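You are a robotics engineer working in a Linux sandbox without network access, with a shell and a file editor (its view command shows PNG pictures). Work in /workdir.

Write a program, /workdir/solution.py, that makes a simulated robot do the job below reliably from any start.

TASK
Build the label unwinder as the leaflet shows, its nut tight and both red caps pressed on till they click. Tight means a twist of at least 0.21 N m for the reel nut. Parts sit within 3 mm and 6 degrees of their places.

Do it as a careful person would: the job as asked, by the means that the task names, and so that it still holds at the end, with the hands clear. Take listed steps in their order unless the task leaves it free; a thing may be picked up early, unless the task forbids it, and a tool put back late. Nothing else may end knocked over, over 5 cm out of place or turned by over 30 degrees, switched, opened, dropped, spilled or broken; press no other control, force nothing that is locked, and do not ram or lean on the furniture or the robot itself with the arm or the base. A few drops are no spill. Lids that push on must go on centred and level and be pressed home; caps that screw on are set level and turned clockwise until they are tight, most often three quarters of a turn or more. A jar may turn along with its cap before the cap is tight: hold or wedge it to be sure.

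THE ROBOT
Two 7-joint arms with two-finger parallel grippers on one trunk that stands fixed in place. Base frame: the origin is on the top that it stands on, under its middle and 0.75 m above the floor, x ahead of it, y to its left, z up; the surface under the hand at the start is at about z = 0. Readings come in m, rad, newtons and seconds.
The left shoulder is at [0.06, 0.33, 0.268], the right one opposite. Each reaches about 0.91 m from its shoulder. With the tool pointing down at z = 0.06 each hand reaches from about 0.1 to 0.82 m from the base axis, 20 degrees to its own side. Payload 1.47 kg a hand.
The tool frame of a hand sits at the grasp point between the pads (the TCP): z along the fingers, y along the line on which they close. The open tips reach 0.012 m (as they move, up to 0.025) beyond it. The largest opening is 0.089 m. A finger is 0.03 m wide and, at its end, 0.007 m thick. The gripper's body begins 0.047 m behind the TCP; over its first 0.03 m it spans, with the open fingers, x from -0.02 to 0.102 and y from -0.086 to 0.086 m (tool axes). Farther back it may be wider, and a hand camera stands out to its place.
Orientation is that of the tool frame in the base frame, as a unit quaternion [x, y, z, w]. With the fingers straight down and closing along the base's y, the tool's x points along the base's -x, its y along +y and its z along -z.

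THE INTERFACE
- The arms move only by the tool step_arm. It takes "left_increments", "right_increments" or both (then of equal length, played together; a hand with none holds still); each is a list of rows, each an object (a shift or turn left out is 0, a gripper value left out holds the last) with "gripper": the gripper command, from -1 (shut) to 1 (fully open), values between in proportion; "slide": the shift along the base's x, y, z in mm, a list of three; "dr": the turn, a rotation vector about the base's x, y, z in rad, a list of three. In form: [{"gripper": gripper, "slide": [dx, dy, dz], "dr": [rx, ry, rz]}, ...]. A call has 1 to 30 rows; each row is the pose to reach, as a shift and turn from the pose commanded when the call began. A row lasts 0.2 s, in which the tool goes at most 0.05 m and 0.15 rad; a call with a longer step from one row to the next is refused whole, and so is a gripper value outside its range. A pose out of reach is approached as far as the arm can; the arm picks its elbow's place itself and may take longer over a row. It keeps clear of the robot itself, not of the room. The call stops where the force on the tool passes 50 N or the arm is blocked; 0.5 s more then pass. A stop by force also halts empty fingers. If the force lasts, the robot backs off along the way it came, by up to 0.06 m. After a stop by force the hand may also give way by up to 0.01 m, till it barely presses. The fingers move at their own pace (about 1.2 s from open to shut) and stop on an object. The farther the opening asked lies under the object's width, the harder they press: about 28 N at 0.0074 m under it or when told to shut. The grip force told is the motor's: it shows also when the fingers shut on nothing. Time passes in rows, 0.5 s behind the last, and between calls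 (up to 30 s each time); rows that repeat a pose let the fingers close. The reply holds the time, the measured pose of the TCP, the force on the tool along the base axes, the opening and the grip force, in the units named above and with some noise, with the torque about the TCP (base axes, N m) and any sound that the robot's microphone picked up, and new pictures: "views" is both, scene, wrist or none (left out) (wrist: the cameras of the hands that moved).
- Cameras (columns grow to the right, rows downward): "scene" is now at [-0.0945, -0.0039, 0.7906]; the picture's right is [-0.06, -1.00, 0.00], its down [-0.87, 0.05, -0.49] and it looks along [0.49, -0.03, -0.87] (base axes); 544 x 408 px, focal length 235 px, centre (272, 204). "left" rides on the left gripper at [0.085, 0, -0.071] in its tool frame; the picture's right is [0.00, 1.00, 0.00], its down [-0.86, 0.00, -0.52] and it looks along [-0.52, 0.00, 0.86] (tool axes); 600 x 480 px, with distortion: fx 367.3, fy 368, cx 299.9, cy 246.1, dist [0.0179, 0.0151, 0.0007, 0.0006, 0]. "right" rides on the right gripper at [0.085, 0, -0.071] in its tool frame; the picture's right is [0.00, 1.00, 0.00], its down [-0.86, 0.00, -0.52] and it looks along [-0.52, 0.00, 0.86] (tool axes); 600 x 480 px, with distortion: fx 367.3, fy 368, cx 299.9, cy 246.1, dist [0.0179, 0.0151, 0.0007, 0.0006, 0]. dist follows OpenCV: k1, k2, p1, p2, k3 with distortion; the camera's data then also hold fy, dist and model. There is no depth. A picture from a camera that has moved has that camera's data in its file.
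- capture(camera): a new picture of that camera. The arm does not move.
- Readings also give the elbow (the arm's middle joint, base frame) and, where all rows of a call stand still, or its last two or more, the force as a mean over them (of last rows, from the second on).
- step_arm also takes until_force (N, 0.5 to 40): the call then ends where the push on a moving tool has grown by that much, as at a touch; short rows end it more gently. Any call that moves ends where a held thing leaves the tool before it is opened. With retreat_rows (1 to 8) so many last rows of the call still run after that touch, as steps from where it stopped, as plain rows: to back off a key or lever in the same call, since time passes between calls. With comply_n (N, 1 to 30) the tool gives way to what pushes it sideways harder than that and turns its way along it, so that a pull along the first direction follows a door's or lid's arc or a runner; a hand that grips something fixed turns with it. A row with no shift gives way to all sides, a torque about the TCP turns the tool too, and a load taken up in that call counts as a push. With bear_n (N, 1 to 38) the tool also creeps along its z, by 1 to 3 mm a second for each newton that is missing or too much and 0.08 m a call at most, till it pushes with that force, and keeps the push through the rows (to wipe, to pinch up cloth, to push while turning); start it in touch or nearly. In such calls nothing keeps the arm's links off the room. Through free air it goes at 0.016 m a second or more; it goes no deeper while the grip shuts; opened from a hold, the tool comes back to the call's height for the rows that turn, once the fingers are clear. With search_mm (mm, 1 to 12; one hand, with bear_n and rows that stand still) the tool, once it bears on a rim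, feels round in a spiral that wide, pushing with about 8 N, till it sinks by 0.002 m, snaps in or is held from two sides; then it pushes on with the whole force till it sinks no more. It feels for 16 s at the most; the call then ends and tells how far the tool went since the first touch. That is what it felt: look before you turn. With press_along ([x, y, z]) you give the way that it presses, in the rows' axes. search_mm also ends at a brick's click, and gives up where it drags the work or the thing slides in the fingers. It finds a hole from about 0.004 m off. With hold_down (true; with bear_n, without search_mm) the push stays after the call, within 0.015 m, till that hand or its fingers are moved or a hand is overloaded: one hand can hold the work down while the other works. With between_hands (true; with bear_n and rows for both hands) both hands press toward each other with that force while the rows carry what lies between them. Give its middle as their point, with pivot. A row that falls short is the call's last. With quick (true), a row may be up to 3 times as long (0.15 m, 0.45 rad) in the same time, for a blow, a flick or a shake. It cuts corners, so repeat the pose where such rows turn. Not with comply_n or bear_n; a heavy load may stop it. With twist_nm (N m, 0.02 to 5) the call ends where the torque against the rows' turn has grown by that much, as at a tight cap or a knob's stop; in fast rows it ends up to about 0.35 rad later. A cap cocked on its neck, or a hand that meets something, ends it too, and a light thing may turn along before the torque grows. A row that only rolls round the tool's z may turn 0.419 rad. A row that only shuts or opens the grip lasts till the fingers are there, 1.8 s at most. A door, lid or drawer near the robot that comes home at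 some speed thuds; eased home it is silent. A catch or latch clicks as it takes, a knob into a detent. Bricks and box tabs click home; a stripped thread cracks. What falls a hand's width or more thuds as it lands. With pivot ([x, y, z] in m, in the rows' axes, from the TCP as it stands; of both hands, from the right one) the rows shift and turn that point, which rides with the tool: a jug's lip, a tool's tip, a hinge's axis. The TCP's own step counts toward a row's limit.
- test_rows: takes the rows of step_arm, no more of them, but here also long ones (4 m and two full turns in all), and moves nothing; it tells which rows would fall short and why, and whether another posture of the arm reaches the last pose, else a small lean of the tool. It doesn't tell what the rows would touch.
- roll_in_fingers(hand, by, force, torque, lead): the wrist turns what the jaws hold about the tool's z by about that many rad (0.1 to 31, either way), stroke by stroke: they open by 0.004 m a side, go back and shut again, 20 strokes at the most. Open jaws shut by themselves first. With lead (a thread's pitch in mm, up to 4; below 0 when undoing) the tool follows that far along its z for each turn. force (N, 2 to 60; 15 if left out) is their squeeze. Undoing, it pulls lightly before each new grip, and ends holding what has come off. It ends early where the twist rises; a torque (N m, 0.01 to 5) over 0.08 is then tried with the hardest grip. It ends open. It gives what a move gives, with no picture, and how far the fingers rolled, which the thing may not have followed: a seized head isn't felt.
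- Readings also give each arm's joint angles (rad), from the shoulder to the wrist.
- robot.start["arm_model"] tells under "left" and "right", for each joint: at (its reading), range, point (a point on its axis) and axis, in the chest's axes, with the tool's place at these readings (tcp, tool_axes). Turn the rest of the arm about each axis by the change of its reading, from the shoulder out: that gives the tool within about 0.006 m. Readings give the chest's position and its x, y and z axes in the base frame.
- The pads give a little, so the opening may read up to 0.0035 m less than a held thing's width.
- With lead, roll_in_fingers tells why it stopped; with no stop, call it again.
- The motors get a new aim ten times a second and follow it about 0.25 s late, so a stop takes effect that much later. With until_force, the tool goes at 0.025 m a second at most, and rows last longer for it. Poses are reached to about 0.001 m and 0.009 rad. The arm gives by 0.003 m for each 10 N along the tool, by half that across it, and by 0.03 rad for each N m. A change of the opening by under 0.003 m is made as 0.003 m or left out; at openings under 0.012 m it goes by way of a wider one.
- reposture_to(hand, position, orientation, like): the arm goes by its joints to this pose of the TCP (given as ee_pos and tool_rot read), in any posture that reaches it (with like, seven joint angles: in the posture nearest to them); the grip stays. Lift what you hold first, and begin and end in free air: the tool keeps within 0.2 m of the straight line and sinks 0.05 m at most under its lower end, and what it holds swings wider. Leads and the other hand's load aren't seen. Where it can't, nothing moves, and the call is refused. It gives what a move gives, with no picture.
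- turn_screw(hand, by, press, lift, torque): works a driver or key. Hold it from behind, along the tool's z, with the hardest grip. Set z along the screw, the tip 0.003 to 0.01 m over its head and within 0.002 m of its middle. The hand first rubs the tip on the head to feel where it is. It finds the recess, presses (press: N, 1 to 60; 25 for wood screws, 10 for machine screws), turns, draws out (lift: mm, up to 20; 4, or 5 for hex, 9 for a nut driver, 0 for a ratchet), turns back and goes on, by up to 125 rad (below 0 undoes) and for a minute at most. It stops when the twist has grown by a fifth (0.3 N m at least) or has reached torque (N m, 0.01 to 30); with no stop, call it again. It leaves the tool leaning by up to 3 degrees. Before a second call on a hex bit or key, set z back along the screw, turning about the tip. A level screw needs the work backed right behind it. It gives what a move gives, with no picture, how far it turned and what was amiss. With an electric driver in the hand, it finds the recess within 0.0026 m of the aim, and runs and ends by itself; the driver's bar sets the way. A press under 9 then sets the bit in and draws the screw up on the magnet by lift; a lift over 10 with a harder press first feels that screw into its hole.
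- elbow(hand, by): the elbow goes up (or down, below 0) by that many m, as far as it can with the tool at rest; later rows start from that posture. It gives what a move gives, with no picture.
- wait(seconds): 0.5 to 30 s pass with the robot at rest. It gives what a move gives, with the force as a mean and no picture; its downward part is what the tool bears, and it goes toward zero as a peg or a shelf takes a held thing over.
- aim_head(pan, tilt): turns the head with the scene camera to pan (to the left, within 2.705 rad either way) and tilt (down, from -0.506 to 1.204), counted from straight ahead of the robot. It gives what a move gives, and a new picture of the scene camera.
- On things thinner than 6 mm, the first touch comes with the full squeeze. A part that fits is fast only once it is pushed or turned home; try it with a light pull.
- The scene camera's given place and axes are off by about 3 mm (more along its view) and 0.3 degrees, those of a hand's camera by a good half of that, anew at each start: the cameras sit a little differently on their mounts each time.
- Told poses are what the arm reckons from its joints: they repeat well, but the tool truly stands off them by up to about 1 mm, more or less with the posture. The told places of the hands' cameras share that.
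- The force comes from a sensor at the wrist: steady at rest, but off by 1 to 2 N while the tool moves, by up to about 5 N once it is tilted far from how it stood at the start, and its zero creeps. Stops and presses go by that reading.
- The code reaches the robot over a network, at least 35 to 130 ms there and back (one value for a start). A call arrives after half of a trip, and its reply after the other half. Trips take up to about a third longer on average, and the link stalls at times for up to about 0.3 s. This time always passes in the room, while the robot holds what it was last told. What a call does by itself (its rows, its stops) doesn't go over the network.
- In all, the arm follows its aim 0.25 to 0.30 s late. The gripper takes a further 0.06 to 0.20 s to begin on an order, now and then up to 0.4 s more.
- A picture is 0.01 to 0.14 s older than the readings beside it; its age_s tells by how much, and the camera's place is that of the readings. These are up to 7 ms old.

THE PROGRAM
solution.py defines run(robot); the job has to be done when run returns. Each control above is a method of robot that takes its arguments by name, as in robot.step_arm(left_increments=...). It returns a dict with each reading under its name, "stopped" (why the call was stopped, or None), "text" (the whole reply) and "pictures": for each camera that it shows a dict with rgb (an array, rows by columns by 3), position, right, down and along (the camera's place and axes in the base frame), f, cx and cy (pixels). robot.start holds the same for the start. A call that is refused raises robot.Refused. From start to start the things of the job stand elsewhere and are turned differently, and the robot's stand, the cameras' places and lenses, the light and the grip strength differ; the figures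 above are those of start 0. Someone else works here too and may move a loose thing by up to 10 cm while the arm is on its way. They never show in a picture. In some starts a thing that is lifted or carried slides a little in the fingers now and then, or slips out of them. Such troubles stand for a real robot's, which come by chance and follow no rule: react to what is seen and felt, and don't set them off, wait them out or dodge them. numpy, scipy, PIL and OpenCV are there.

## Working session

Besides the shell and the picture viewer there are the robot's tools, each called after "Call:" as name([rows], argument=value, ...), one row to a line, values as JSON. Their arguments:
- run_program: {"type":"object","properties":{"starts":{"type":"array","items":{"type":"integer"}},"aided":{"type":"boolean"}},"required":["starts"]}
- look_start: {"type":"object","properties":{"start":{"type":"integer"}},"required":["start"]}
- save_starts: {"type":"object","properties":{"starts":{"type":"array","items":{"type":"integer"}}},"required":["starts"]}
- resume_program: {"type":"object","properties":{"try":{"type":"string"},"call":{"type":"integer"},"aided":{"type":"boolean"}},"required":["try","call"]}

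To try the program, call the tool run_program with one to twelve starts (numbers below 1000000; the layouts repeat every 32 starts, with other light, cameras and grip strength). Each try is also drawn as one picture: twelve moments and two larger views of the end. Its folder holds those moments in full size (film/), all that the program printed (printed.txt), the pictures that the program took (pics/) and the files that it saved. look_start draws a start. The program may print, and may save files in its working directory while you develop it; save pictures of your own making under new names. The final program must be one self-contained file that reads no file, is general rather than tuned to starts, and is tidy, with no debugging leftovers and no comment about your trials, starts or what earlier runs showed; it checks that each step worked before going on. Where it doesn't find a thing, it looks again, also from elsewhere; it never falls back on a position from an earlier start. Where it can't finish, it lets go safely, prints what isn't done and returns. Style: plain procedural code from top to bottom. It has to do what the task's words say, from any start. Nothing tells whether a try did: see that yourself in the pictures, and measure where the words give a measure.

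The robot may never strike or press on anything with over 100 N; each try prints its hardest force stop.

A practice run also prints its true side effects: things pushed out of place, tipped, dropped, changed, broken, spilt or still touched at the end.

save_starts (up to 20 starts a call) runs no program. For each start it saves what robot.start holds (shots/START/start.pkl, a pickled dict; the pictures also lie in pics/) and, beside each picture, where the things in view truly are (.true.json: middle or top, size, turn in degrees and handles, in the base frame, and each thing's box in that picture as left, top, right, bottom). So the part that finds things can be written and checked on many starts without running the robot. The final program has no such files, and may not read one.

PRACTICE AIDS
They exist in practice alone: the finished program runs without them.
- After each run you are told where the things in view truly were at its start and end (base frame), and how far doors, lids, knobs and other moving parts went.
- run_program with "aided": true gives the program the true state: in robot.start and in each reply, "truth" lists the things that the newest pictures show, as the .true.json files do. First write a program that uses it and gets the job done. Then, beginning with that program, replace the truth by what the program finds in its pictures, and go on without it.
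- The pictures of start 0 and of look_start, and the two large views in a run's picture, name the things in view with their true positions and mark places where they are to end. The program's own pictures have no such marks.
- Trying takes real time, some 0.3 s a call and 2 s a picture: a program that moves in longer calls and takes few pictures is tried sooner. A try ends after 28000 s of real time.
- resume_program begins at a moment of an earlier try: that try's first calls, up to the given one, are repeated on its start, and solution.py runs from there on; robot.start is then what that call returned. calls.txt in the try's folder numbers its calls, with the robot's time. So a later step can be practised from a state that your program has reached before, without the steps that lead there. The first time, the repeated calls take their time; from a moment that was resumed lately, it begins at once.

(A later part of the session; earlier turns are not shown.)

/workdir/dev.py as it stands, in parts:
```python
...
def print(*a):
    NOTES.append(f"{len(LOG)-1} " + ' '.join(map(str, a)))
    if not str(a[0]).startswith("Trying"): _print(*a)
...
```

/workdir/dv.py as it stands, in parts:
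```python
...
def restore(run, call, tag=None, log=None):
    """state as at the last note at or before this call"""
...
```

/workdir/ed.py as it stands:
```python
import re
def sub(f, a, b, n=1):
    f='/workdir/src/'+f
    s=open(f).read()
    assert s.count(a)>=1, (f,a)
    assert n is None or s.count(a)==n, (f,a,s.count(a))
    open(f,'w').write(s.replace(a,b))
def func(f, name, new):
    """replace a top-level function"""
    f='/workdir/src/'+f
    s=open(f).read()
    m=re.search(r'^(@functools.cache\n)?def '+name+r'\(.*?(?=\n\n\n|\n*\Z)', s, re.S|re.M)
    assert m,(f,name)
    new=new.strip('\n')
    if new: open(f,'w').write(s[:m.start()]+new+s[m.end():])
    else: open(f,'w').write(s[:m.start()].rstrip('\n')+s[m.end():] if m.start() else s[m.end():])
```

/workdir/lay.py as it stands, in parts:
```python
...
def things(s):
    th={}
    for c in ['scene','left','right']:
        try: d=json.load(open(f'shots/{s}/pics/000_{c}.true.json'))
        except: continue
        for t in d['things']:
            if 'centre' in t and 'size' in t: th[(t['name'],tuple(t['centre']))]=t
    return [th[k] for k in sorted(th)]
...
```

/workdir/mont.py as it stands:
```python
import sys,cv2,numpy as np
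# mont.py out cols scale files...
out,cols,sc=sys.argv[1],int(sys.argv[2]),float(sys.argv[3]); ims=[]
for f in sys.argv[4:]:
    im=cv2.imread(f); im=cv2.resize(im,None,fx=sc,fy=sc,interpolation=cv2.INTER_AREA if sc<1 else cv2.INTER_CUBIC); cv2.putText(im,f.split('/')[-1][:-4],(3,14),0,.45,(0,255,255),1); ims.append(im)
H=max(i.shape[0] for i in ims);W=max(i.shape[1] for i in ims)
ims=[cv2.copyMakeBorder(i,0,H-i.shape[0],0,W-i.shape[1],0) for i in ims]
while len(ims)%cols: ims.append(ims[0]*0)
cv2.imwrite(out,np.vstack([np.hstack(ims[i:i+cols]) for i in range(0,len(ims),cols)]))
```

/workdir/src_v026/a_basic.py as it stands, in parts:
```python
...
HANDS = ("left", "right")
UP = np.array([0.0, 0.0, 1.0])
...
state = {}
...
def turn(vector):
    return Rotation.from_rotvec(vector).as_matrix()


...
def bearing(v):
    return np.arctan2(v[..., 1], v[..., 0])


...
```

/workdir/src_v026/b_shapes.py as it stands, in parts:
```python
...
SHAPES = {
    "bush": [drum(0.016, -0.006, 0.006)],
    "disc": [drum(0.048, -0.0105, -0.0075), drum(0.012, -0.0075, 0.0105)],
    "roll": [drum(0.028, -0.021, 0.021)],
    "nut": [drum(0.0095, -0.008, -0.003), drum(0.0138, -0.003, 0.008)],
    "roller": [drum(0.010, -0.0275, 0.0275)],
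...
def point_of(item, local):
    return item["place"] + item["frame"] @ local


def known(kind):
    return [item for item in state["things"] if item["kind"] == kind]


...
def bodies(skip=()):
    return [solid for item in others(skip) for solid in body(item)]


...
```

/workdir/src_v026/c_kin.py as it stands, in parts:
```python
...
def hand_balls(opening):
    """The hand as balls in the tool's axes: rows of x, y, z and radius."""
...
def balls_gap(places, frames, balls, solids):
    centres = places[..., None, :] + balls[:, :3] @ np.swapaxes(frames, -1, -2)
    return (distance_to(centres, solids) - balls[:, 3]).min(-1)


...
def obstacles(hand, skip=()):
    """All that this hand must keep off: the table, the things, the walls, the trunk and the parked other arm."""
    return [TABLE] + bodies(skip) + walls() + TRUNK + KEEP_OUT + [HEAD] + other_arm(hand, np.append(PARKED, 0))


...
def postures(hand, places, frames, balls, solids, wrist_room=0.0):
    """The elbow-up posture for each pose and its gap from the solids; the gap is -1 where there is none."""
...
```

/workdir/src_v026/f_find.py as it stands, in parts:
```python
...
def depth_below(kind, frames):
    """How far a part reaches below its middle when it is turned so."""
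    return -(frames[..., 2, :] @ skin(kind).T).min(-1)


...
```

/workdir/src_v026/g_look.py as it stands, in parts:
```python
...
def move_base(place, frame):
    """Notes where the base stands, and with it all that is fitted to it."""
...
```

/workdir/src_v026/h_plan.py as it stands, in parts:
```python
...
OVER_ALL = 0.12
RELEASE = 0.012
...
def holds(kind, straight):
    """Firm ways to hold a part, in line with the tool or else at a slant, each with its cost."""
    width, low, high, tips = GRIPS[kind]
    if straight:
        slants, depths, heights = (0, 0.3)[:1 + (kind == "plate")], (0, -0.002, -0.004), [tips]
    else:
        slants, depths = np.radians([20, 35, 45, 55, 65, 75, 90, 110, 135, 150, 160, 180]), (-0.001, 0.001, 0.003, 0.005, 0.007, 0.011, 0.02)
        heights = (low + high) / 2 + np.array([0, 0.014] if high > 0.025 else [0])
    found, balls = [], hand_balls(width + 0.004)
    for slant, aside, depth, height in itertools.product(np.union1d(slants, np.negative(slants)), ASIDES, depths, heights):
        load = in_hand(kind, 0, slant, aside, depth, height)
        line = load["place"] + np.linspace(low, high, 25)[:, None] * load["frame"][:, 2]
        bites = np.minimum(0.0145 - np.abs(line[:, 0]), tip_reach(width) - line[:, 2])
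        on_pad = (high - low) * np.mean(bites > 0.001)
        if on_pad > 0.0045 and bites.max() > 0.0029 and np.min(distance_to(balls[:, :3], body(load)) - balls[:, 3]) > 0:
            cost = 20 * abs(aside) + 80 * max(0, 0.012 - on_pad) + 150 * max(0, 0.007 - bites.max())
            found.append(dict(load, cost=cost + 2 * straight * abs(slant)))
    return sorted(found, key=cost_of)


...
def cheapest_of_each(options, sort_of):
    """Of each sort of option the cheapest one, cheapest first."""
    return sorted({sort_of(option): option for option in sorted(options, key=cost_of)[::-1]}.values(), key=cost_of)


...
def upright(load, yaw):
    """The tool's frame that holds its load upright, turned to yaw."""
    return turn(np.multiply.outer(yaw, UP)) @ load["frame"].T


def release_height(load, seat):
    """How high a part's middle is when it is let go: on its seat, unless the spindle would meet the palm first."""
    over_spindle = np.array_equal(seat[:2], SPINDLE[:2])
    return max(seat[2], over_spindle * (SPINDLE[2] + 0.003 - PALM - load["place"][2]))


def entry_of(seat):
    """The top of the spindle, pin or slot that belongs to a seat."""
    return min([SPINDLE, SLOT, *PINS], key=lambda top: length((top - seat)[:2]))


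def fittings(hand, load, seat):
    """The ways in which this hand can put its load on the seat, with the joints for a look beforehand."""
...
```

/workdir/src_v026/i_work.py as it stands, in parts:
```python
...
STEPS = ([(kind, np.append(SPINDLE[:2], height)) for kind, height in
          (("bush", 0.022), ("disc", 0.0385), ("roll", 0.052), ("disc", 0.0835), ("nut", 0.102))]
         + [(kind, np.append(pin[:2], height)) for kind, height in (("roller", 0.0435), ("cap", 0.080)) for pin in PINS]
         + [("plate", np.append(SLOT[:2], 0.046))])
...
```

```bash
cd /workdir && cat src/g_look.py; grep -n "" runs/027_start146*/notes.txt | sed -n '/449 plan/,+20p' | cut -c1-220
```

```text
# ---------------------------------------------------------------- looking

CAMERA = np.array([0.085, 0.0, -0.071])
WIDE_VIEW = (0.33, 0.33)
BASE_VIEW = (0.26, 0.4)
CLOSE_VIEW = (0.18, 0.5)
BOARD_PARTS = {"reel board": ("disc", "disc", "roll", "bush"),
               "guide board": ("plate", "cap", "cap", "roller", "roller", "nut")}


def snap(camera):
    return develop(camera, command("capture", camera=camera)["pictures"][camera])


def viewpoints(hand, target, distance, slant, skip=()):
    """Postures from which the hand's camera sees the target, `slant` off the tool's z; each with its cost."""
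    options = [(yaw, lean, stretch) for yaw in np.arange(24) * np.pi / 12
               for lean in (0, 0.25, -0.25) for stretch in (1, 1.25, 1.6)]
    frames = np.array([hand_frame(yaw, lean) for yaw, lean, _ in options])
    _, leans, stretches = np.transpose(options)
    sights = frames @ [-np.sin(slant), 0, np.cos(slant)]
    eyes = target - distance * stretches[:, None] * sights
    joints, gaps = postures(hand, eyes - frames @ CAMERA, frames, carried_balls(hand), obstacles(hand))
    costs = 2 * np.abs(leans) + 2.5 * (stretches - 1) + 2 * effort(hand, joints)
    around = target + np.vstack([np.zeros(3), 0.008 * heading(np.arange(4) * np.pi / 2)])
    costs += 3 * hidden(eyes[:, None], around, covers(skip, target, 0.3)).mean(1)
    return joints, sights, np.where(gaps > 0.015, costs, np.inf)


def views(hand, target, view, count, skip=(), axis=UP):
    """Takes pictures of the target from sides that lie well apart and look somewhat along the axis."""
    pictures = []
    while len(pictures) < count:
        joints, sights, costs = viewpoints(hand, target, *view, skip)
        costs = costs + 2 * ramp(np.abs(sights @ axis), 0.55, 0.1)
        for picture in pictures:
            apart = length(sights - unit(target - picture["position"]))
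            costs = costs + 4 * np.maximum(0, 1 - apart / (1.5 * np.sin(view[1])))
        goal = next((joints[i] for i in np.argsort(costs)[:20] if np.isfinite(costs[i]) and route(hand, joints[i])), None)
        if goal is None:
            raise Trouble(f"the {hand} hand finds no place to look from")
        travel(hand, goal)
        pictures.append(snap(hand))
    return pictures


def look(target, view, skip=(), axis=UP):
    """Two pictures of the target, by the hand that has the better choice of views."""
    choice = {hand: np.exp(-2 * viewpoints(hand, target, *view, skip)[2]).sum() * (2 if hand == state["active"] else 1)
              for hand in HANDS}
    return views(use(max(choice, key=choice.get)), target, view, 2, skip, axis)


def use(hand):
    """Gives the table to this hand; the first time, its camera is measured against the base."""
    park(HANDS[hand == "left"])
    state["active"] = hand
    if hand not in state["mount"]:
        find_base(hand)
    return hand


def move_base(place, frame):
    """Notes where the base stands, and with it all that is fitted to it."""
    frame = turn(bearing(frame[:, 0]) * UP)
    base = known("base")[0]
    base.update(place=place * [1, 1, 0], frame=frame)
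    for item in state["things"]:
        if "seat" in item:
            item.update(place=point_of(base, item["seat"]), frame=frame)


def find_base(hand):
    """Measures the base from three sides, and the hand's camera against it; looks round if it has moved."""
    base = known("base")[0]
    fitted = [item for item in state["things"] if "seat" in item]
    for radius in (0.14 if state["mount"] else 0.04, 0.14, 0.2):
        pictures = views(hand, base["place"] + 0.04 * UP, BASE_VIEW, 3, [base] + fitted)
        if not state["mount"] or min(sight_base(picture)["support"] for picture in pictures) < 0.6:
            solids = covers([base] + fitted, base["place"], 0.35)
            rough = rough_fixture("base", pictures, base["place"], radius, solids)
            best = max((exact_fixture(rough, [picture], solids) for picture in pictures), key=lambda t: t["support"])
            if best["support"] > 0.35:
                move_base(best["place"], best["frame"])
        sightings = [sight_base(picture) for picture in pictures]
        note("find base", *sightings)
        if min(item["support"] for item in sightings) > 0.55:
            move_base(calibrate(hand, pictures, sightings), sightings[0]["frame"])
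            state["pictures"] += pictures
            return
    raise Trouble("the base is not to be found")


def sight_base(picture):
    """The base as this one picture shows it, close to where it is known to stand."""
    base = known("base")[0]
    return settle(base, [picture], [0.01, 0.01, 0.003, 0.006, 0.006, 0.05], [0.008, 0.008, 0.003, 0, 0, 0.02],
                  covers([base], base["place"], 0.35), count=40)


def inspect(item):
    """Looks at a loose part closely from two sides and notes its pose. Forgets it if it isn't there."""
    pictures = look(item["place"], CLOSE_VIEW, [item], item["frame"][:, 2] if item["kind"] == "cap" else UP)
    seen = find_part(item["kind"], pictures, item["place"], 0.03, [item])
    note("inspect", seen)
    item.update(seen, sure=seen["support"] > 0.55)
    if not item["sure"]:
        state["things"] = others([item])
    return item["sure"]


def spot_part(kind, pictures, middle, radius):
    """Notes one more part of this kind from wide pictures, with a close look where they leave doubt."""
    item = find_part(kind, pictures, middle, radius)
    note("spot", item)
    if item["support"] < 0.42:
        return False
    state["things"].append(item)
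    item["sure"] = item["support"] > 0.68 and item["frame"][2, 2] > 0.9999 and kind != "plate"
    return item["support"] > 0.68 or inspect(item)


def survey_board(board):
    """Measures a board and notes the parts on and round it that are still missing."""
    pictures = look(board["place"], WIDE_VIEW, [board])
    state["pictures"] += pictures
    solids = covers([board], board["place"], 0.35)
    seen = exact_fixture(rough_fixture(board["kind"], pictures, board["place"], 0.04, solids), pictures, solids)
    note("board", seen, board)
    board.update(place=seen["place"] * [1, 1, 0], frame=turn(bearing(seen["frame"][:, 0]) * UP))
    leaflet = known("leaflet")[0]
    seen = rough_fixture("leaflet", state["pictures"], leaflet["place"], 0.03, TRUNK)
    leaflet.update(exact_fixture(seen, state["pictures"][1:], body(known("base")[0])))
    for kind in BOARD_PARTS[board["kind"]]:
        state["last seen"][kind] = board["place"]
    if board["kind"] == "guide board" and not known("plate"):
        state["things"].append(thing("plate", point_of(board, PLATE_IN_RACK), board["frame"], sure=True))
    for kind in BOARD_PARTS[board["kind"]]:
        if len(known(kind)) < BOARD_PARTS[board["kind"]].count(kind):
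            spot_part(kind, pictures, board["place"], 0.19)


def spot_fixture(kind):
    """Notes roughly where the leaflet, the base or a board is; the head turns if it doesn't show well."""
    for pan in (None, 0.45, -0.55):
        if pan is not None:
            state["pictures"].append(develop("scene", command("aim_head", pan=pan, tilt=1.15)["pictures"]["scene"]))
        item = rough_fixture(kind, state["pictures"], np.array([0.35, -0.02, 0]), 0.42, TRUNK + bodies())
        note("fixture", item)
        if item["support"] > 0.6:
            return state["things"].append(item)
    raise Failure(f"the {kind} is not to be seen")


def survey():
    """Finds the leaflet, the base, the boards and the parts."""
    for hand in HANDS:
        park(hand)
    state["pictures"] = [snap("scene")]
    for kind in ("leaflet", "base") + BOARDS:
        spot_fixture(kind)
    for kind in BOARDS[::-1]:
        try:
            survey_board(known(kind)[0])
        except Trouble as trouble:
            print(f"Trying again: {trouble}.")
            survey_board(known(kind)[0])


def search(kind, near):
    """Looks for a part that has gone astray: round its last place first, then further afield."""
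    fixtures = [item["place"] for name in BOARDS + ("base",) for item in known(name)]
    around = [near + 0.2 * heading(angle) for angle in np.arange(6) * np.pi / 3]
    for middle in [near] + sorted(fixtures, key=lambda place: length(place - near)) + around:
        middle = middle * [1, 1, 0]
        try:
            if spot_part(kind, look(middle, WIDE_VIEW), middle, 0.19):
                return
        except Trouble as trouble:
            print(trouble)
    raise Trouble(f"no {kind} is to be found")
188:449 plan plate [ 503.9 -417.8   38. ] ax[0.0, 0.0, 1.0] s=0.00 right False 0 [-0.   0.  30.4] 0.02 8.147
189:456 hover plate s=0.75 d=[-0.2 -0.7 -0.1] rot=[ 0.4 -0.   0.4]
190:459 grip right [ 0.2  0.8 -0.6] 0.0039 None
191:462 set down [225.4   0.3  67.8] 0 0 4.203
192:472 inspect plate [225.1   0.   38. ] ax[-0.0, 0.0, 1.0] s=0.81
193:472 plan plate [225.1   0.   38. ] ax[-0.0, 0.0, 1.0] s=0.81 right False 0 [-0.   0.  30.4] 0.02 7.248
194:475 hover plate s=0.75 d=[ 0.1  0.2 -0. ] rot=[ 0.3 -0.1 -0.3]
195:478 grip right [0.1 0.4 0.4] 0.0039 None
196:481 set down [225.2   0.1  68.8] 0 0 4.128
197:490 inspect plate [226.2   0.3  38. ] ax[0.0, 0.0, 1.0] s=0.72
198:490 plan plate [226.2   0.3  38. ] ax[0.0, 0.0, 1.0] s=0.72 right False 0 [-0.   0.  30.4] 0.02 7.219
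199:493 hover plate s=0.63 d=[-0.1  0.  -0.1] rot=[-0.3 -0.1 -0.3]
200:496 grip right [-0.  -0.5 -0. ] 0.0039 None
201:499 set down [224.8  -0.1  68.4] 0 0 4.128
202:508 inspect plate [225.4   0.3  38. ] ax[-0.0, 0.0, 1.0] s=0.65
203:508 plan plate [225.4   0.3  38. ] ax[-0.0, 0.0, 1.0] s=0.65 right False 0 [-0.   0.  30.4] 0.02 7.22
204:511 hover plate s=0.77 d=[-0.4 -0.4 -0.1] rot=[ 0.  -0.1 -0.5]
205:514 grip right [0.5 0.  0.4] 0.0039 None
206:517 set down [225.4   0.2  68.8] 0 0 4.13
207:526 inspect plate [225.5   0.2  38. ] ax[-0.0, 0.0, 1.0] s=0.79
208:526 plan plate [225.5   0.2  38. ] ax[-0.0, 0.0, 1.0] s=0.79 right False 0 [-0.   0.  30.4] 0.02 7.247
```

```bash
cd /workdir && export OMP_NUM_THREADS=1 OPENBLAS_NUM_THREADS=1 && cat > x1.py <<'E'
from dv import *
log,pic=restore('027_start146',449)
it=known('plate')[0]; base=known('base')[0]; seat=STEPS[-1][1]
print(base['place'],np.degrees(bearing(base['frame'][:,0])),point_of(base,seat))
for hand in HANDS:
  for load in cheapest_of_each(holds('plate',True),lambda l:l['slant']):
    yaws = bearing(base["frame"][:, 0]) + np.array([0,np.pi])
    frames=upright(load,yaws); height=release_height(load,seat)
    places = point_of(base, seat * [1, 1, 0] + height * UP) - frames @ load["place"]
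    gaps=balls_gap(places, frames, hand_balls(load["width"] + RELEASE), bodies([it]))
    print(hand,load['slant'],load['place'],gaps, len(fittings(hand,load,seat)))
    bottom, entry = height - depth_below('plate', np.eye(3)), entry_of(seat)[2]
    back = np.array([0.012 - SHAPES['plate'][0]["half"][:2].max(), 0, 0])
    look = max(entry + 0.04, OVER_ALL) - bottom
    for own,w in [(back, look * UP), (0 * UP, (entry - bottom) * UP), (0 * UP, 0)]:
        j,g=postures(hand,places+frames@own+w,frames,hand_balls(.03)[-3:],obstacles(hand,[it]))
        print('   ',j.round(2).tolist(),g)
E
python3 x1.py
```

```text
[ 0.2593 -0.2206 -0.    ] -154.32267293217402 [ 0.1817 -0.29    0.046 ]
left 0.0 [-0.      0.      0.0304] [0.0175 0.0175] 0
    [[1.38, 0.56, 0.0, 1.4, -0.0, 1.17, 0.26], [1.37, 0.64, 0.0, 1.28, -0.0, 1.22, -2.89]] [-0.0174 -1.    ]
    [[1.38, 0.69, 0.0, 1.46, -0.0, 1.0, 0.25], [1.38, 0.69, 0.0, 1.46, -0.0, 1.0, -2.89]] [-0.0167 -1.    ]
    [[1.38, 0.71, 0.0, 1.47, -0.0, 0.96, 0.25], [1.38, 0.71, 0.0, 1.47, -0.0, 0.96, -2.89]] [-0.0168 -1.    ]
left 0.3 [-0.0018  0.      0.0301] [0.0134 0.0134] 0
    [[1.4, 0.35, 0.0, 1.84, -0.13, 0.67, 0.37], [nan, nan, nan, nan, nan, nan, nan]] [-0.0064 -1.    ]
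    [[1.39, 0.5, 0.0, 1.86, -0.17, 0.49, 0.41], [1.35, 1.11, 0.0, 0.68, 0.07, 1.64, -2.92]] [-0.0048 -1.    ]
    [[1.39, 0.54, 0.0, 1.87, -0.18, 0.45, 0.42], [1.35, 1.12, 0.0, 0.73, 0.07, 1.59, -2.92]] [-0.0033 -1.    ]
left -0.3 [0.0018 0.     0.0301] [0.0134 0.0134] 0
    [[nan, nan, nan, nan, nan, nan, nan], [1.4, 0.4, 0.0, 1.75, -0.12, 0.71, -2.79]] [-1.     -0.0109]
    [[1.35, 1.11, 0.0, 0.68, 0.07, 1.64, 0.22], [1.39, 0.5, 0.0, 1.86, -0.17, 0.49, -2.73]] [-0.0087 -0.0048]
    [[1.35, 1.12, 0.0, 0.72, 0.07, 1.59, 0.22], [1.39, 0.54, 0.0, 1.87, -0.18, 0.45, -2.72]] [-0.009  -0.0033]
right 0.0 [-0.      0.      0.0304] [0.0175 0.0175] 0
    [[0.39, -1.5, 0.0, 3.05, 0.0, 1.6, 1.51], [0.24, -1.49, 0.0, 3.04, 0.0, 1.59, -1.78]] [-1. -1.]
    [[0.32, -1.65, 0.0, 3.32, 0.0, 1.47, 1.44], [0.32, -1.65, 0.0, 3.32, 0.0, 1.47, -1.7]] [-1. -1.]
    [[0.32, -1.69, 0.0, 3.37, 0.0, 1.45, 1.44], [0.32, -1.69, 0.0, 3.37, 0.0, 1.45, -1.7]] [-1. -1.]
right 0.3 [-0.0018  0.      0.0301] [0.0134 0.0134] 0
    [[0.98, -1.37, 0.0, 3.03, -0.26, 1.63, 2.1], [-0.25, -1.24, 0.0, 2.99, 0.23, 1.58, -2.29]] [-1.      0.0329]
    [[0.89, -1.44, 0.0, 3.29, -0.27, 1.44, 2.07], [-0.18, -1.23, 0.0, 3.23, 0.25, 1.33, -2.28]] [-1. -1.]
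    [[0.88, -1.42, 0.0, 3.33, -0.28, 1.37, 2.08], [-0.16, -1.17, 0.0, 3.27, 0.26, 1.24, -2.29]] [-1. -1.]
right -0.3 [0.0018 0.     0.0301] [0.0134 0.0134] 0
    [[-0.16, -1.31, 0.0, 3.0, 0.24, 1.63, 0.95], [0.86, -1.43, 0.0, 3.03, -0.27, 1.66, -1.16]] [-1. -1.]
    [[-0.18, -1.23, 0.0, 3.23, 0.25, 1.33, 0.86], [0.89, -1.44, 0.0, 3.29, -0.27, 1.44, -1.07]] [-1. -1.]
    [[-0.16, -1.17, 0.0, 3.27, 0.26, 1.23, 0.85], [0.88, -1.42, 0.0, 3.33, -0.28, 1.37, -1.06]] [-1. -1.]
```

```bash
cd /workdir; cat lay.py | head -40
```

```text
import json,glob,sys,pickle,numpy as np,cv2
L=list(range(32)); L[9]=41; L[16]=48
def things(s):
    th={}
    for c in ['scene','left','right']:
        try: d=json.load(open(f'shots/{s}/pics/000_{c}.true.json'))
        except: continue
        for t in d['things']:
            if 'centre' in t and 'size' in t: th[(t['name'],tuple(t['centre']))]=t
    return [th[k] for k in sorted(th)]
if __name__=='__main__':
  ims=[]
  for s in L:
    S=380; im=np.full((360,480,3),255,np.uint8)
    P=lambda x,y:(int(240-y*S),int(330-x*S))
    for sy in(.33,-.33): cv2.circle(im,P(.06,sy),int(.05*S),(0,0,0),1)
    cv2.circle(im,P(0,0),int(.04*S),(0,0,0),1)
    for t in things(s):
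        n=t['name'];c=t['centre'];sz=t['size'];a=np.radians(t['yaw'])
        col={'brass bush':(0,170,220),'guide roller':(200,0,200),'pin cap':(0,0,255),'reel disc':(160,140,0),'reel nut':(0,0,0),'pickup label roll':(0,160,0)}.get(n,(100,100,100))
        R=np.array([[np.cos(a),-np.sin(a)],[np.sin(a),np.cos(a)]])
        if n in('unwinder base','reel board','guide board','unwinder leaflet','peel plate'):
            pts=[np.array(c[:2])+R@np.array([i*sz[0]/2,j*sz[1]/2]) for i,j in[(1,1),(1,-1),(-1,-1),(-1,1)]]
            cv2.polylines(im,[np.array([P(*p) for p in pts])],True,col,1)
            if n=='unwinder base': cv2.line(im,P(*c[:2]),P(*(np.array(c[:2])+R@[.115,0])),col,1)
        else:
            cv2.circle(im,P(*c[:2]),int(sz[0]/2*S),col,-1 if t['tilt']>5 else 1)
            if t['tilt']>5: cv2.putText(im,str(t['tilt']),P(c[0],c[1]-.02),0,.35,col)
    cv2.putText(im,str(s),(5,20),0,.7,(0,0,0)); cv2.rectangle(im,(0,0),(479,359),(0,0,0))
    ims.append(im)
  for k in range(2):
    cv2.imwrite(f'lay{k}.png',np.vstack([np.hstack(ims[k*16+i*4:k*16+i*4+4]) for i in range(4)]))
```

```bash
cd /workdir; python3 - <<'E'
from lay import *
for s in L:
    T={t['name']:t for t in things(s)}
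    b=T.get('unwinder base'); l=T.get('unwinder leaflet')
    if b: 
        c=np.array(b['centre'][:2]); a=np.radians(l['yaw']) if l else 0
        R=np.array([[np.cos(a),-np.sin(a)],[np.sin(a),np.cos(a)]])
        print(s,c,b['yaw'],'leaf',l and (l['centre'][:2],l['yaw']), 'rel', l and ((c-l['centre'][:2])@R).round(3), l and (b['yaw']-l['yaw']+180)%360-180)
E
```

```text
0 [ 0.323 -0.102] -4.0 leaf ([0.618, -0.028], -81.0) rel [ 0.027 -0.303] 77.0
1 [ 0.32  -0.125] 179.0 leaf ([0.495, 0.094], -41.0) rel [ 0.012 -0.28 ] -140.0
2 [ 0.264 -0.073] -149.0 leaf ([0.536, 0.054], -55.0) rel [-0.052 -0.296] -94.0
3 [ 0.316 -0.15 ] 89.0 leaf ([0.492, 0.023], -47.0) rel [ 0.006 -0.247] 136.0
4 [ 0.299 -0.033] -174.0 leaf ([0.578, 0.078], -74.0) rel [ 0.03  -0.299] -100.0
5 [ 0.335 -0.102] -43.0 leaf ([0.502, 0.063], -45.0) rel [-0.001 -0.235] 2.0
6 [ 0.37  -0.126] 129.0 leaf ([0.531, -0.023], -56.0) rel [-0.005 -0.191] -175.0
7 [ 0.324 -0.143] -156.0 leaf ([0.532, 0.049], -44.0) rel [-0.016 -0.283] -112.0
8 [ 0.352 -0.087] -43.0 leaf ([0.49, 0.085], -44.0) rel [ 0.02 -0.22] 1.0
41 [ 0.332 -0.106] -146.0 leaf ([0.472, 0.107], -46.0) rel [ 0.056 -0.249] -100.0
10 [ 0.409 -0.114] -32.0 leaf ([0.551, 0.042], -44.0) rel [ 0.006 -0.211] 12.0
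11 [ 0.265 -0.187] 13.0 leaf ([0.509, -0.019], -59.0) rel [ 0.018 -0.296] 72.0
12 [ 0.235 -0.036] 139.0 leaf ([0.499, -0.022], -94.0) rel [ 0.032 -0.262] -127.0
13 [ 0.315 -0.064] 165.0 leaf ([0.579, -0.036], -89.0) rel [ 0.023 -0.264] -106.0
14 [ 0.284 -0.13 ] 42.0 leaf ([0.495, 0.041], -46.0) rel [-0.024 -0.271] 88.0
15 [ 0.318 -0.108] -39.0 leaf ([0.471, 0.071], -50.0) rel [ 0.039 -0.232] 11.0
48 [ 0.372 -0.108] -61.0 leaf ([0.516, 0.075], -47.0) rel [ 0.036 -0.23 ] -14.0
17 [ 0.279 -0.063] -49.0 leaf ([0.558, -0.033], -88.0) rel [ 0.02 -0.28] 39.0
18 [ 0.259 -0.22 ] -154.0 leaf ([0.5, -0.053], -55.0) rel [-0.001 -0.293] -99.0
19 [ 0.383 -0.161] -118.0 leaf ([0.533, 0.101], -35.0) rel [ 0.027 -0.301] -83.0
20 [ 0.245 -0.034] -89.0 leaf ([0.491, -0.058], -95.0) rel [-0.002 -0.247] 6.0
21 [ 0.328 -0.081] -137.0 leaf ([0.508, 0.083], -47.0) rel [-0.003 -0.243] -90.0
22 [ 0.39  -0.053] -82.0 leaf ([0.621, -0.029], -78.0) rel [-0.025 -0.231] -4.0
23 [ 0.321 -0.173] 62.0 leaf ([0.523, 0.025], -49.0) rel [ 0.017 -0.282] 111.0
24 [ 0.327 -0.126] -53.0 leaf ([0.477, 0.039], -50.0) rel [ 0.03  -0.221] -3.0
25 [ 0.332 -0.166] -54.0 leaf ([0.525, -0.053], -58.0) rel [-0.006 -0.224] 4.0
26 [ 0.337 -0.138] 42.0 leaf ([0.504, 0.021], -50.0) rel [ 0.014 -0.23 ] 92.0
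27 [0.225 0.079] -142.0 leaf ([0.501, 0.081], -88.0) rel [-0.008 -0.276] -54.0
28 [ 0.418 -0.181] -160.0 leaf ([0.542, 0.085], -28.0) rel [ 0.015 -0.293] -132.0
29 [ 0.275 -0.22 ] -9.0 leaf ([0.497, -0.04], -61.0) rel [ 0.05  -0.281] 52.0
30 [ 0.273 -0.058] 168.0 leaf ([0.517, -0.013], -90.0) rel [ 0.045 -0.244] -102.0
31 [ 0.313 -0.159] -44.0 leaf ([0.483, 0.008], -53.0) rel [ 0.031 -0.236] 9.0
```

View /workdir/lay1.png

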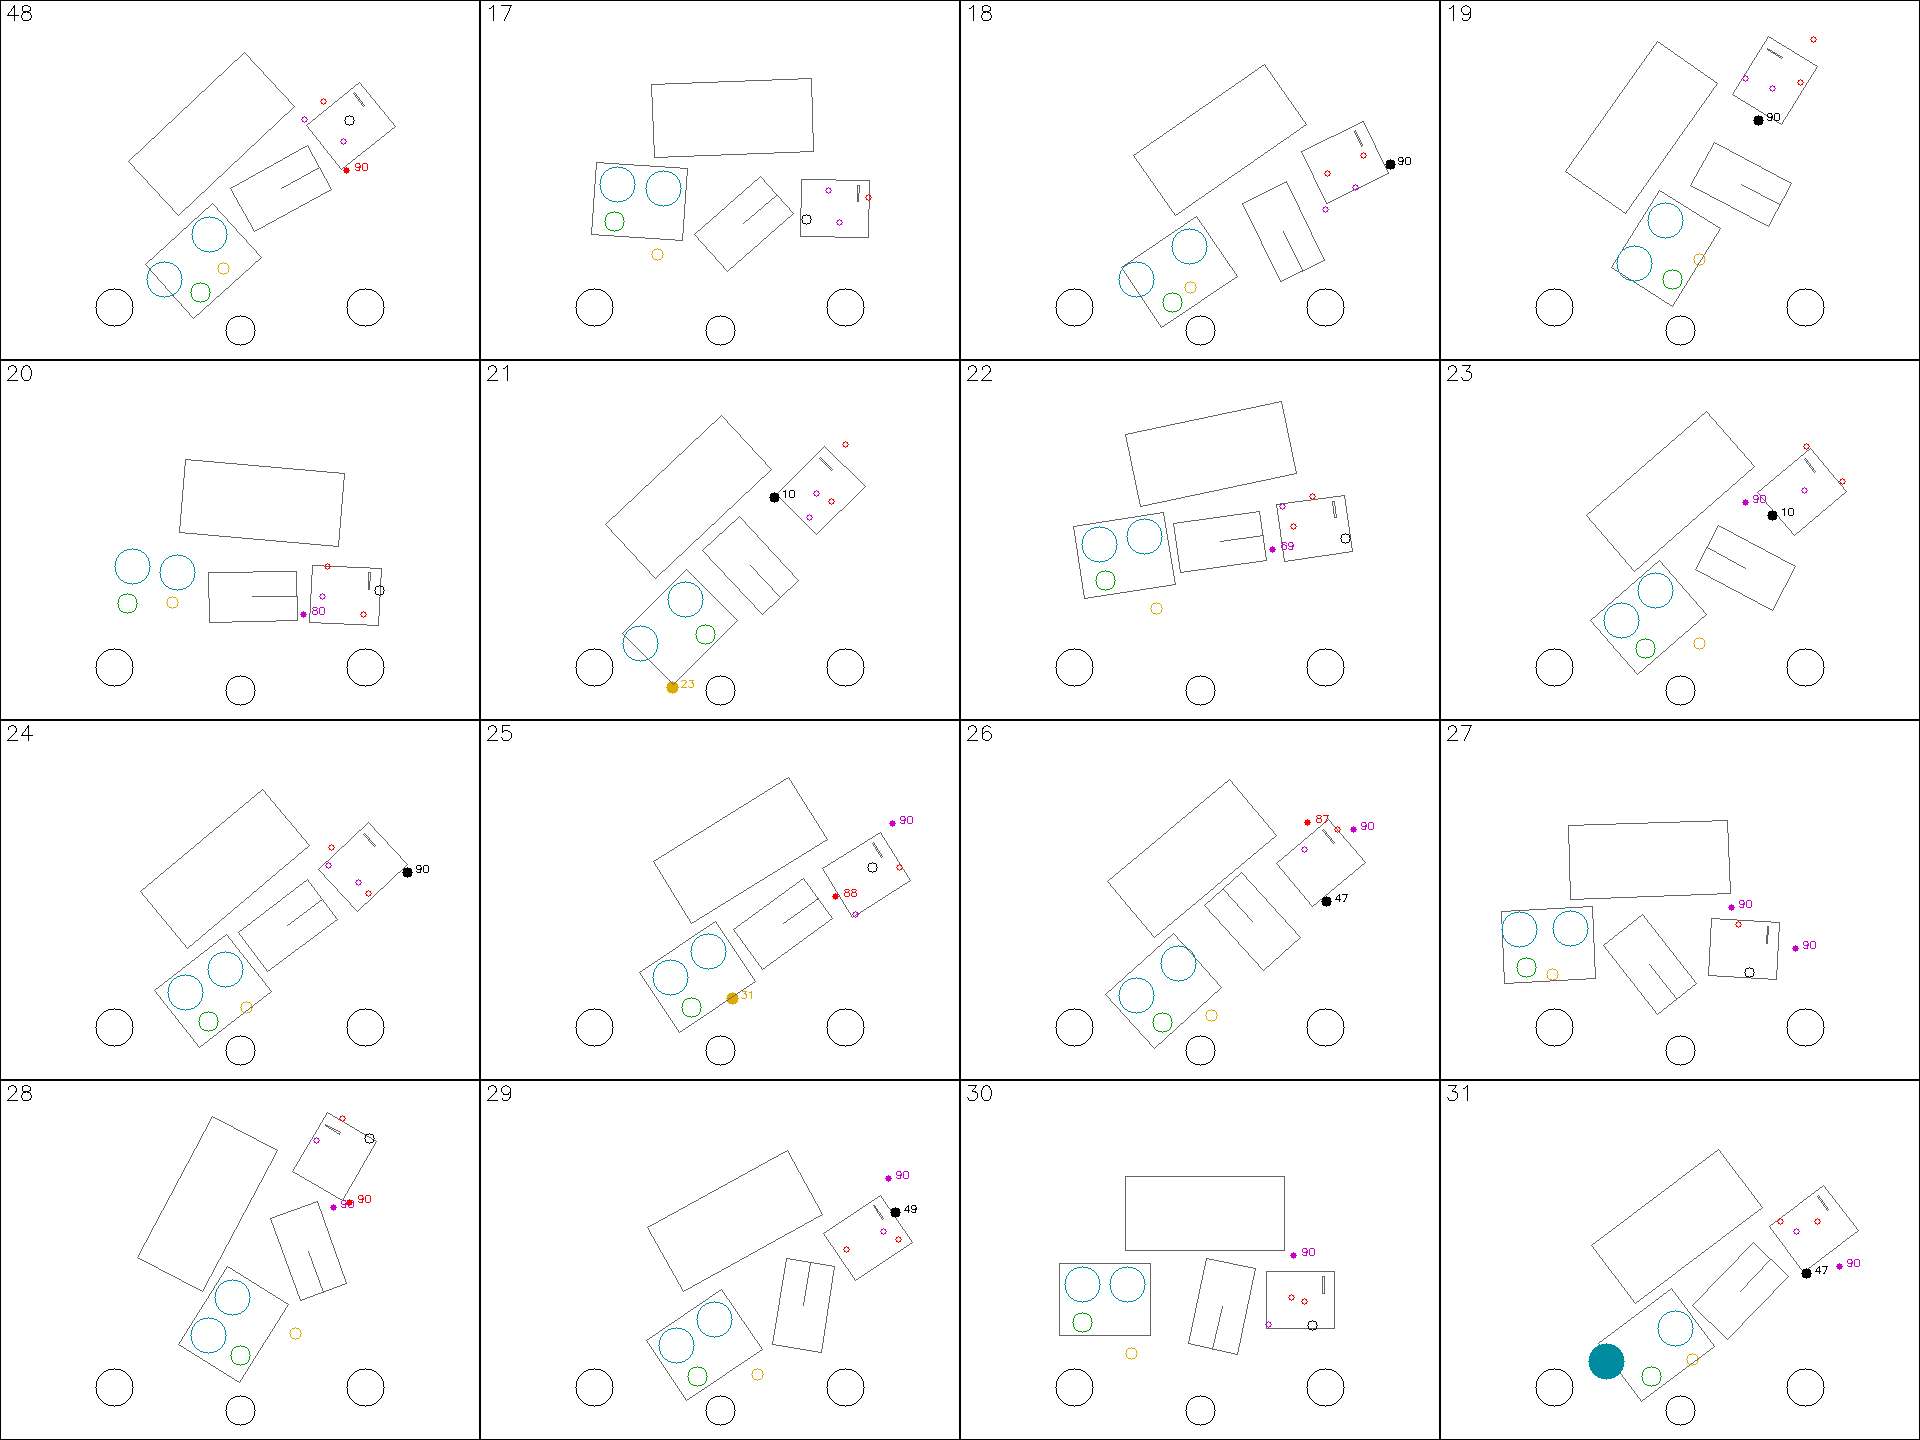

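```bash
cd /workdir; ls runs/027_start146*/ runs/027_start146*/film; python3 mont.py a.png 3 0.8 runs/027_start146*/film/*0[3-8]*.png 2>&1 | tail -1
```

```text
runs/027_start146/:
calls.txt
film
film.png
log.pkl
notes.txt
pics
printed.txt
solution.py
states.pkl

runs/027_start146/film:
00_0s.png
01_50s.png
02_101s.png
03_150s.png
04_216s.png
05_310s.png
06_473s.png
07_771s.png
08_988s.png
09_1158s.png
10_1386s.png
11_1604s.png
```

View /workdir/a.png

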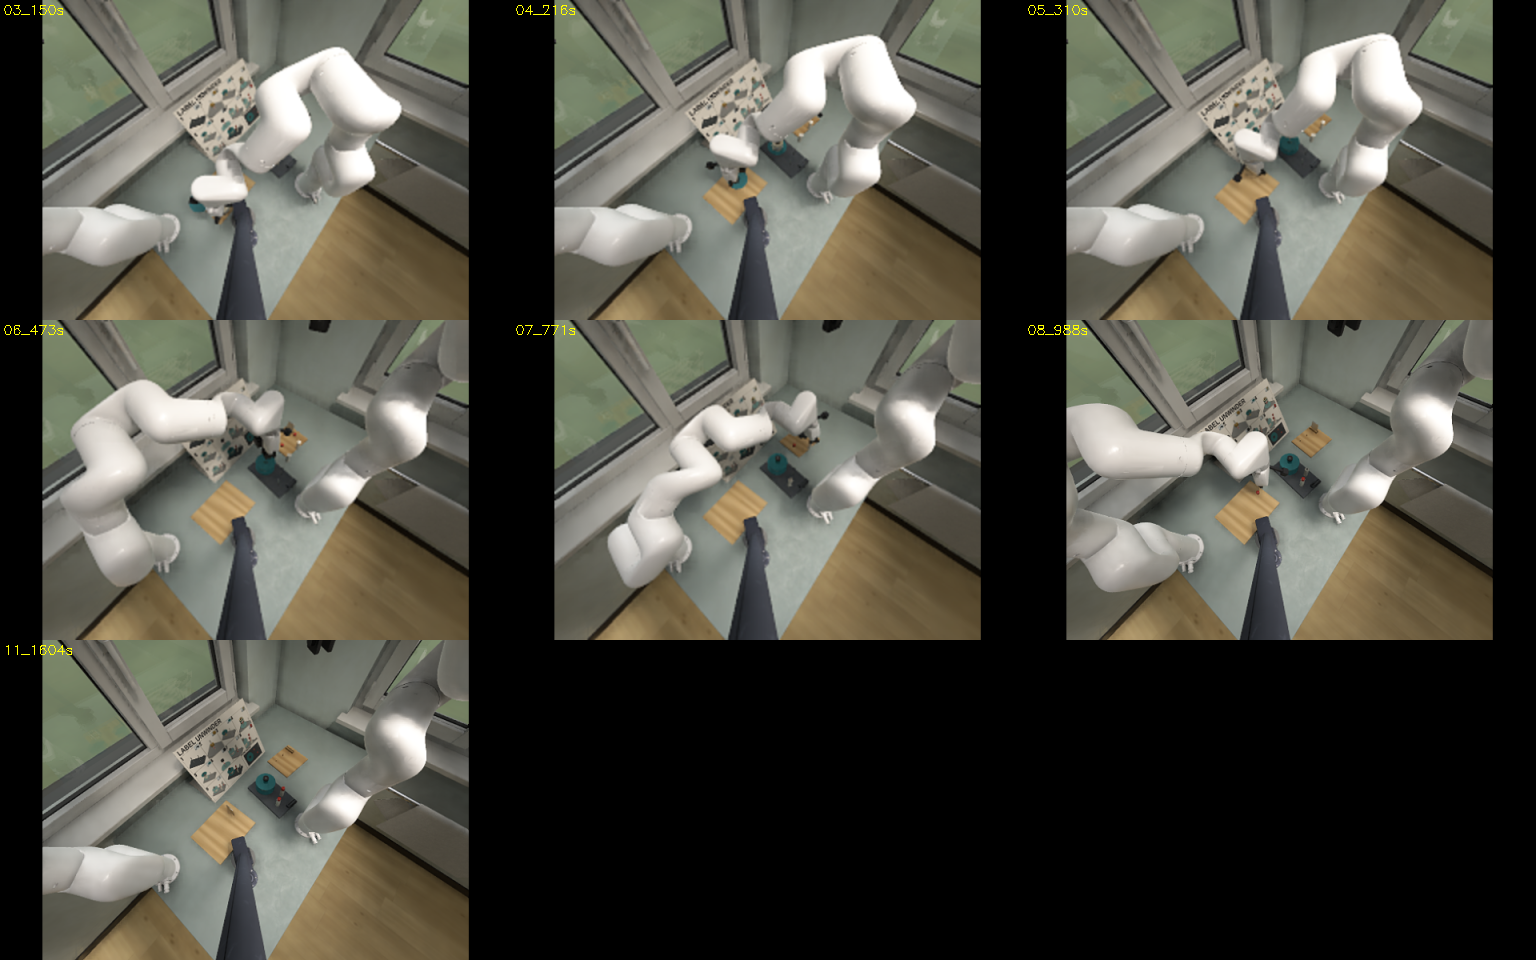

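```bash
cd /workdir && export OMP_NUM_THREADS=1 OPENBLAS_NUM_THREADS=1 && python3 - <<'E'
from ed import *
sub('h_plan','''slants, depths, heights = (0, 0.3)[:1 + (kind == "plate")], (0, -0.002, -0.004), [tips]''','''slants, depths, heights = (0, 0.3, 0.5, 0.7) if kind == "plate" else [0], (0, -0.002, -0.004), [tips]''')
E
python3 x1.py | grep -v '^  '
cat > x2.py <<'E'
from dv import *
from lay import things as TH, L
log,pic=restore('027_start146',449)
leafs=[];rels=[]
for s in L:
    T={t['name']:t for t in TH(s)}; b=T['unwinder base']; l=T['unwinder leaflet']
    a=np.radians(l['yaw']); R=turn(a*UP); c=np.append(l['centre'][:2],0)
    leafs.append((c,a)); rels.append(((np.append(b['centre'][:2],0)-c)@R,np.radians(b['yaw'])-a))
lf=known('leaflet')[0]; base=known('base')[0]
off=(lf['place']-leafs[18][0])@turn(leafs[18][1]*UP); print(off,np.degrees(bearing(lf['frame'][:,0])))
fitted=[t for t in state['things'] if 'seat' in t]
rng=np.random.default_rng(int(sys.argv[1])); bad=0
for n in range(150):
    c,a=leafs[rng.integers(32)]; r,y=rels[rng.integers(32)]; y+=rng.normal(0,.2); c=c+rng.normal(0,.01,3)*[1,1,0]
    R=turn(a*UP); lf.update(place=c+R@off,frame=R); state['things']=[lf,base]+fitted; move_base(c+R@r,turn((a+y)*UP))
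    out=[]
    for i in (0,4,5,6,7,8,9):
        kind,seat=STEPS[i]; state['things']=[lf,base]+fitted[:i]
        ok=any(fittings(h,l,seat) for l in cheapest_of_each(holds(kind,True),lambda l:l['slant']) for h in HANDS[::-1])
        if not ok: out.append((kind,point_of(base,seat)[:2].round(3).tolist()))
    if out: bad+=1; print(n,base['place'][:2],round(np.degrees(a+y)),out,flush=True)
print('bad',bad)
E
(timeout 550 python3 x2.py 1 > o1.txt &  timeout 550 python3 x2.py 2 > o2.txt; wait); cat o1.txt o2.txt
```

```text
[ 0.2593 -0.2206 -0.    ] -154.32267293217402 [ 0.1817 -0.29    0.046 ]
left 0.0 [-0.      0.      0.0304] [0.0175 0.0175] 0
left 0.3 [-0.0018  0.      0.0301] [0.0134 0.0134] 0
left -0.3 [0.0018 0.     0.0301] [0.0134 0.0134] 0
right 0.0 [-0.      0.      0.0304] [0.0175 0.0175] 0
right 0.3 [-0.0018  0.      0.0301] [0.0134 0.0134] 0
right -0.3 [0.0018 0.     0.0301] [0.0134 0.0134] 0
[ 0.0001 -0.0965  0.0005] -55.20760335829136
bad 0
[ 0.0001 -0.0965  0.0005] -55.20760335829136
bad 0Traceback (most recent call last):
  File "<stdin>", line 2, in <module>
  File "/workdir/ed.py", line 4, in sub
    s=open(f).read()
      ~~~~^^^
FileNotFoundError: [Errno 2] No such file or directory: '/workdir/src/h_plan'
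```

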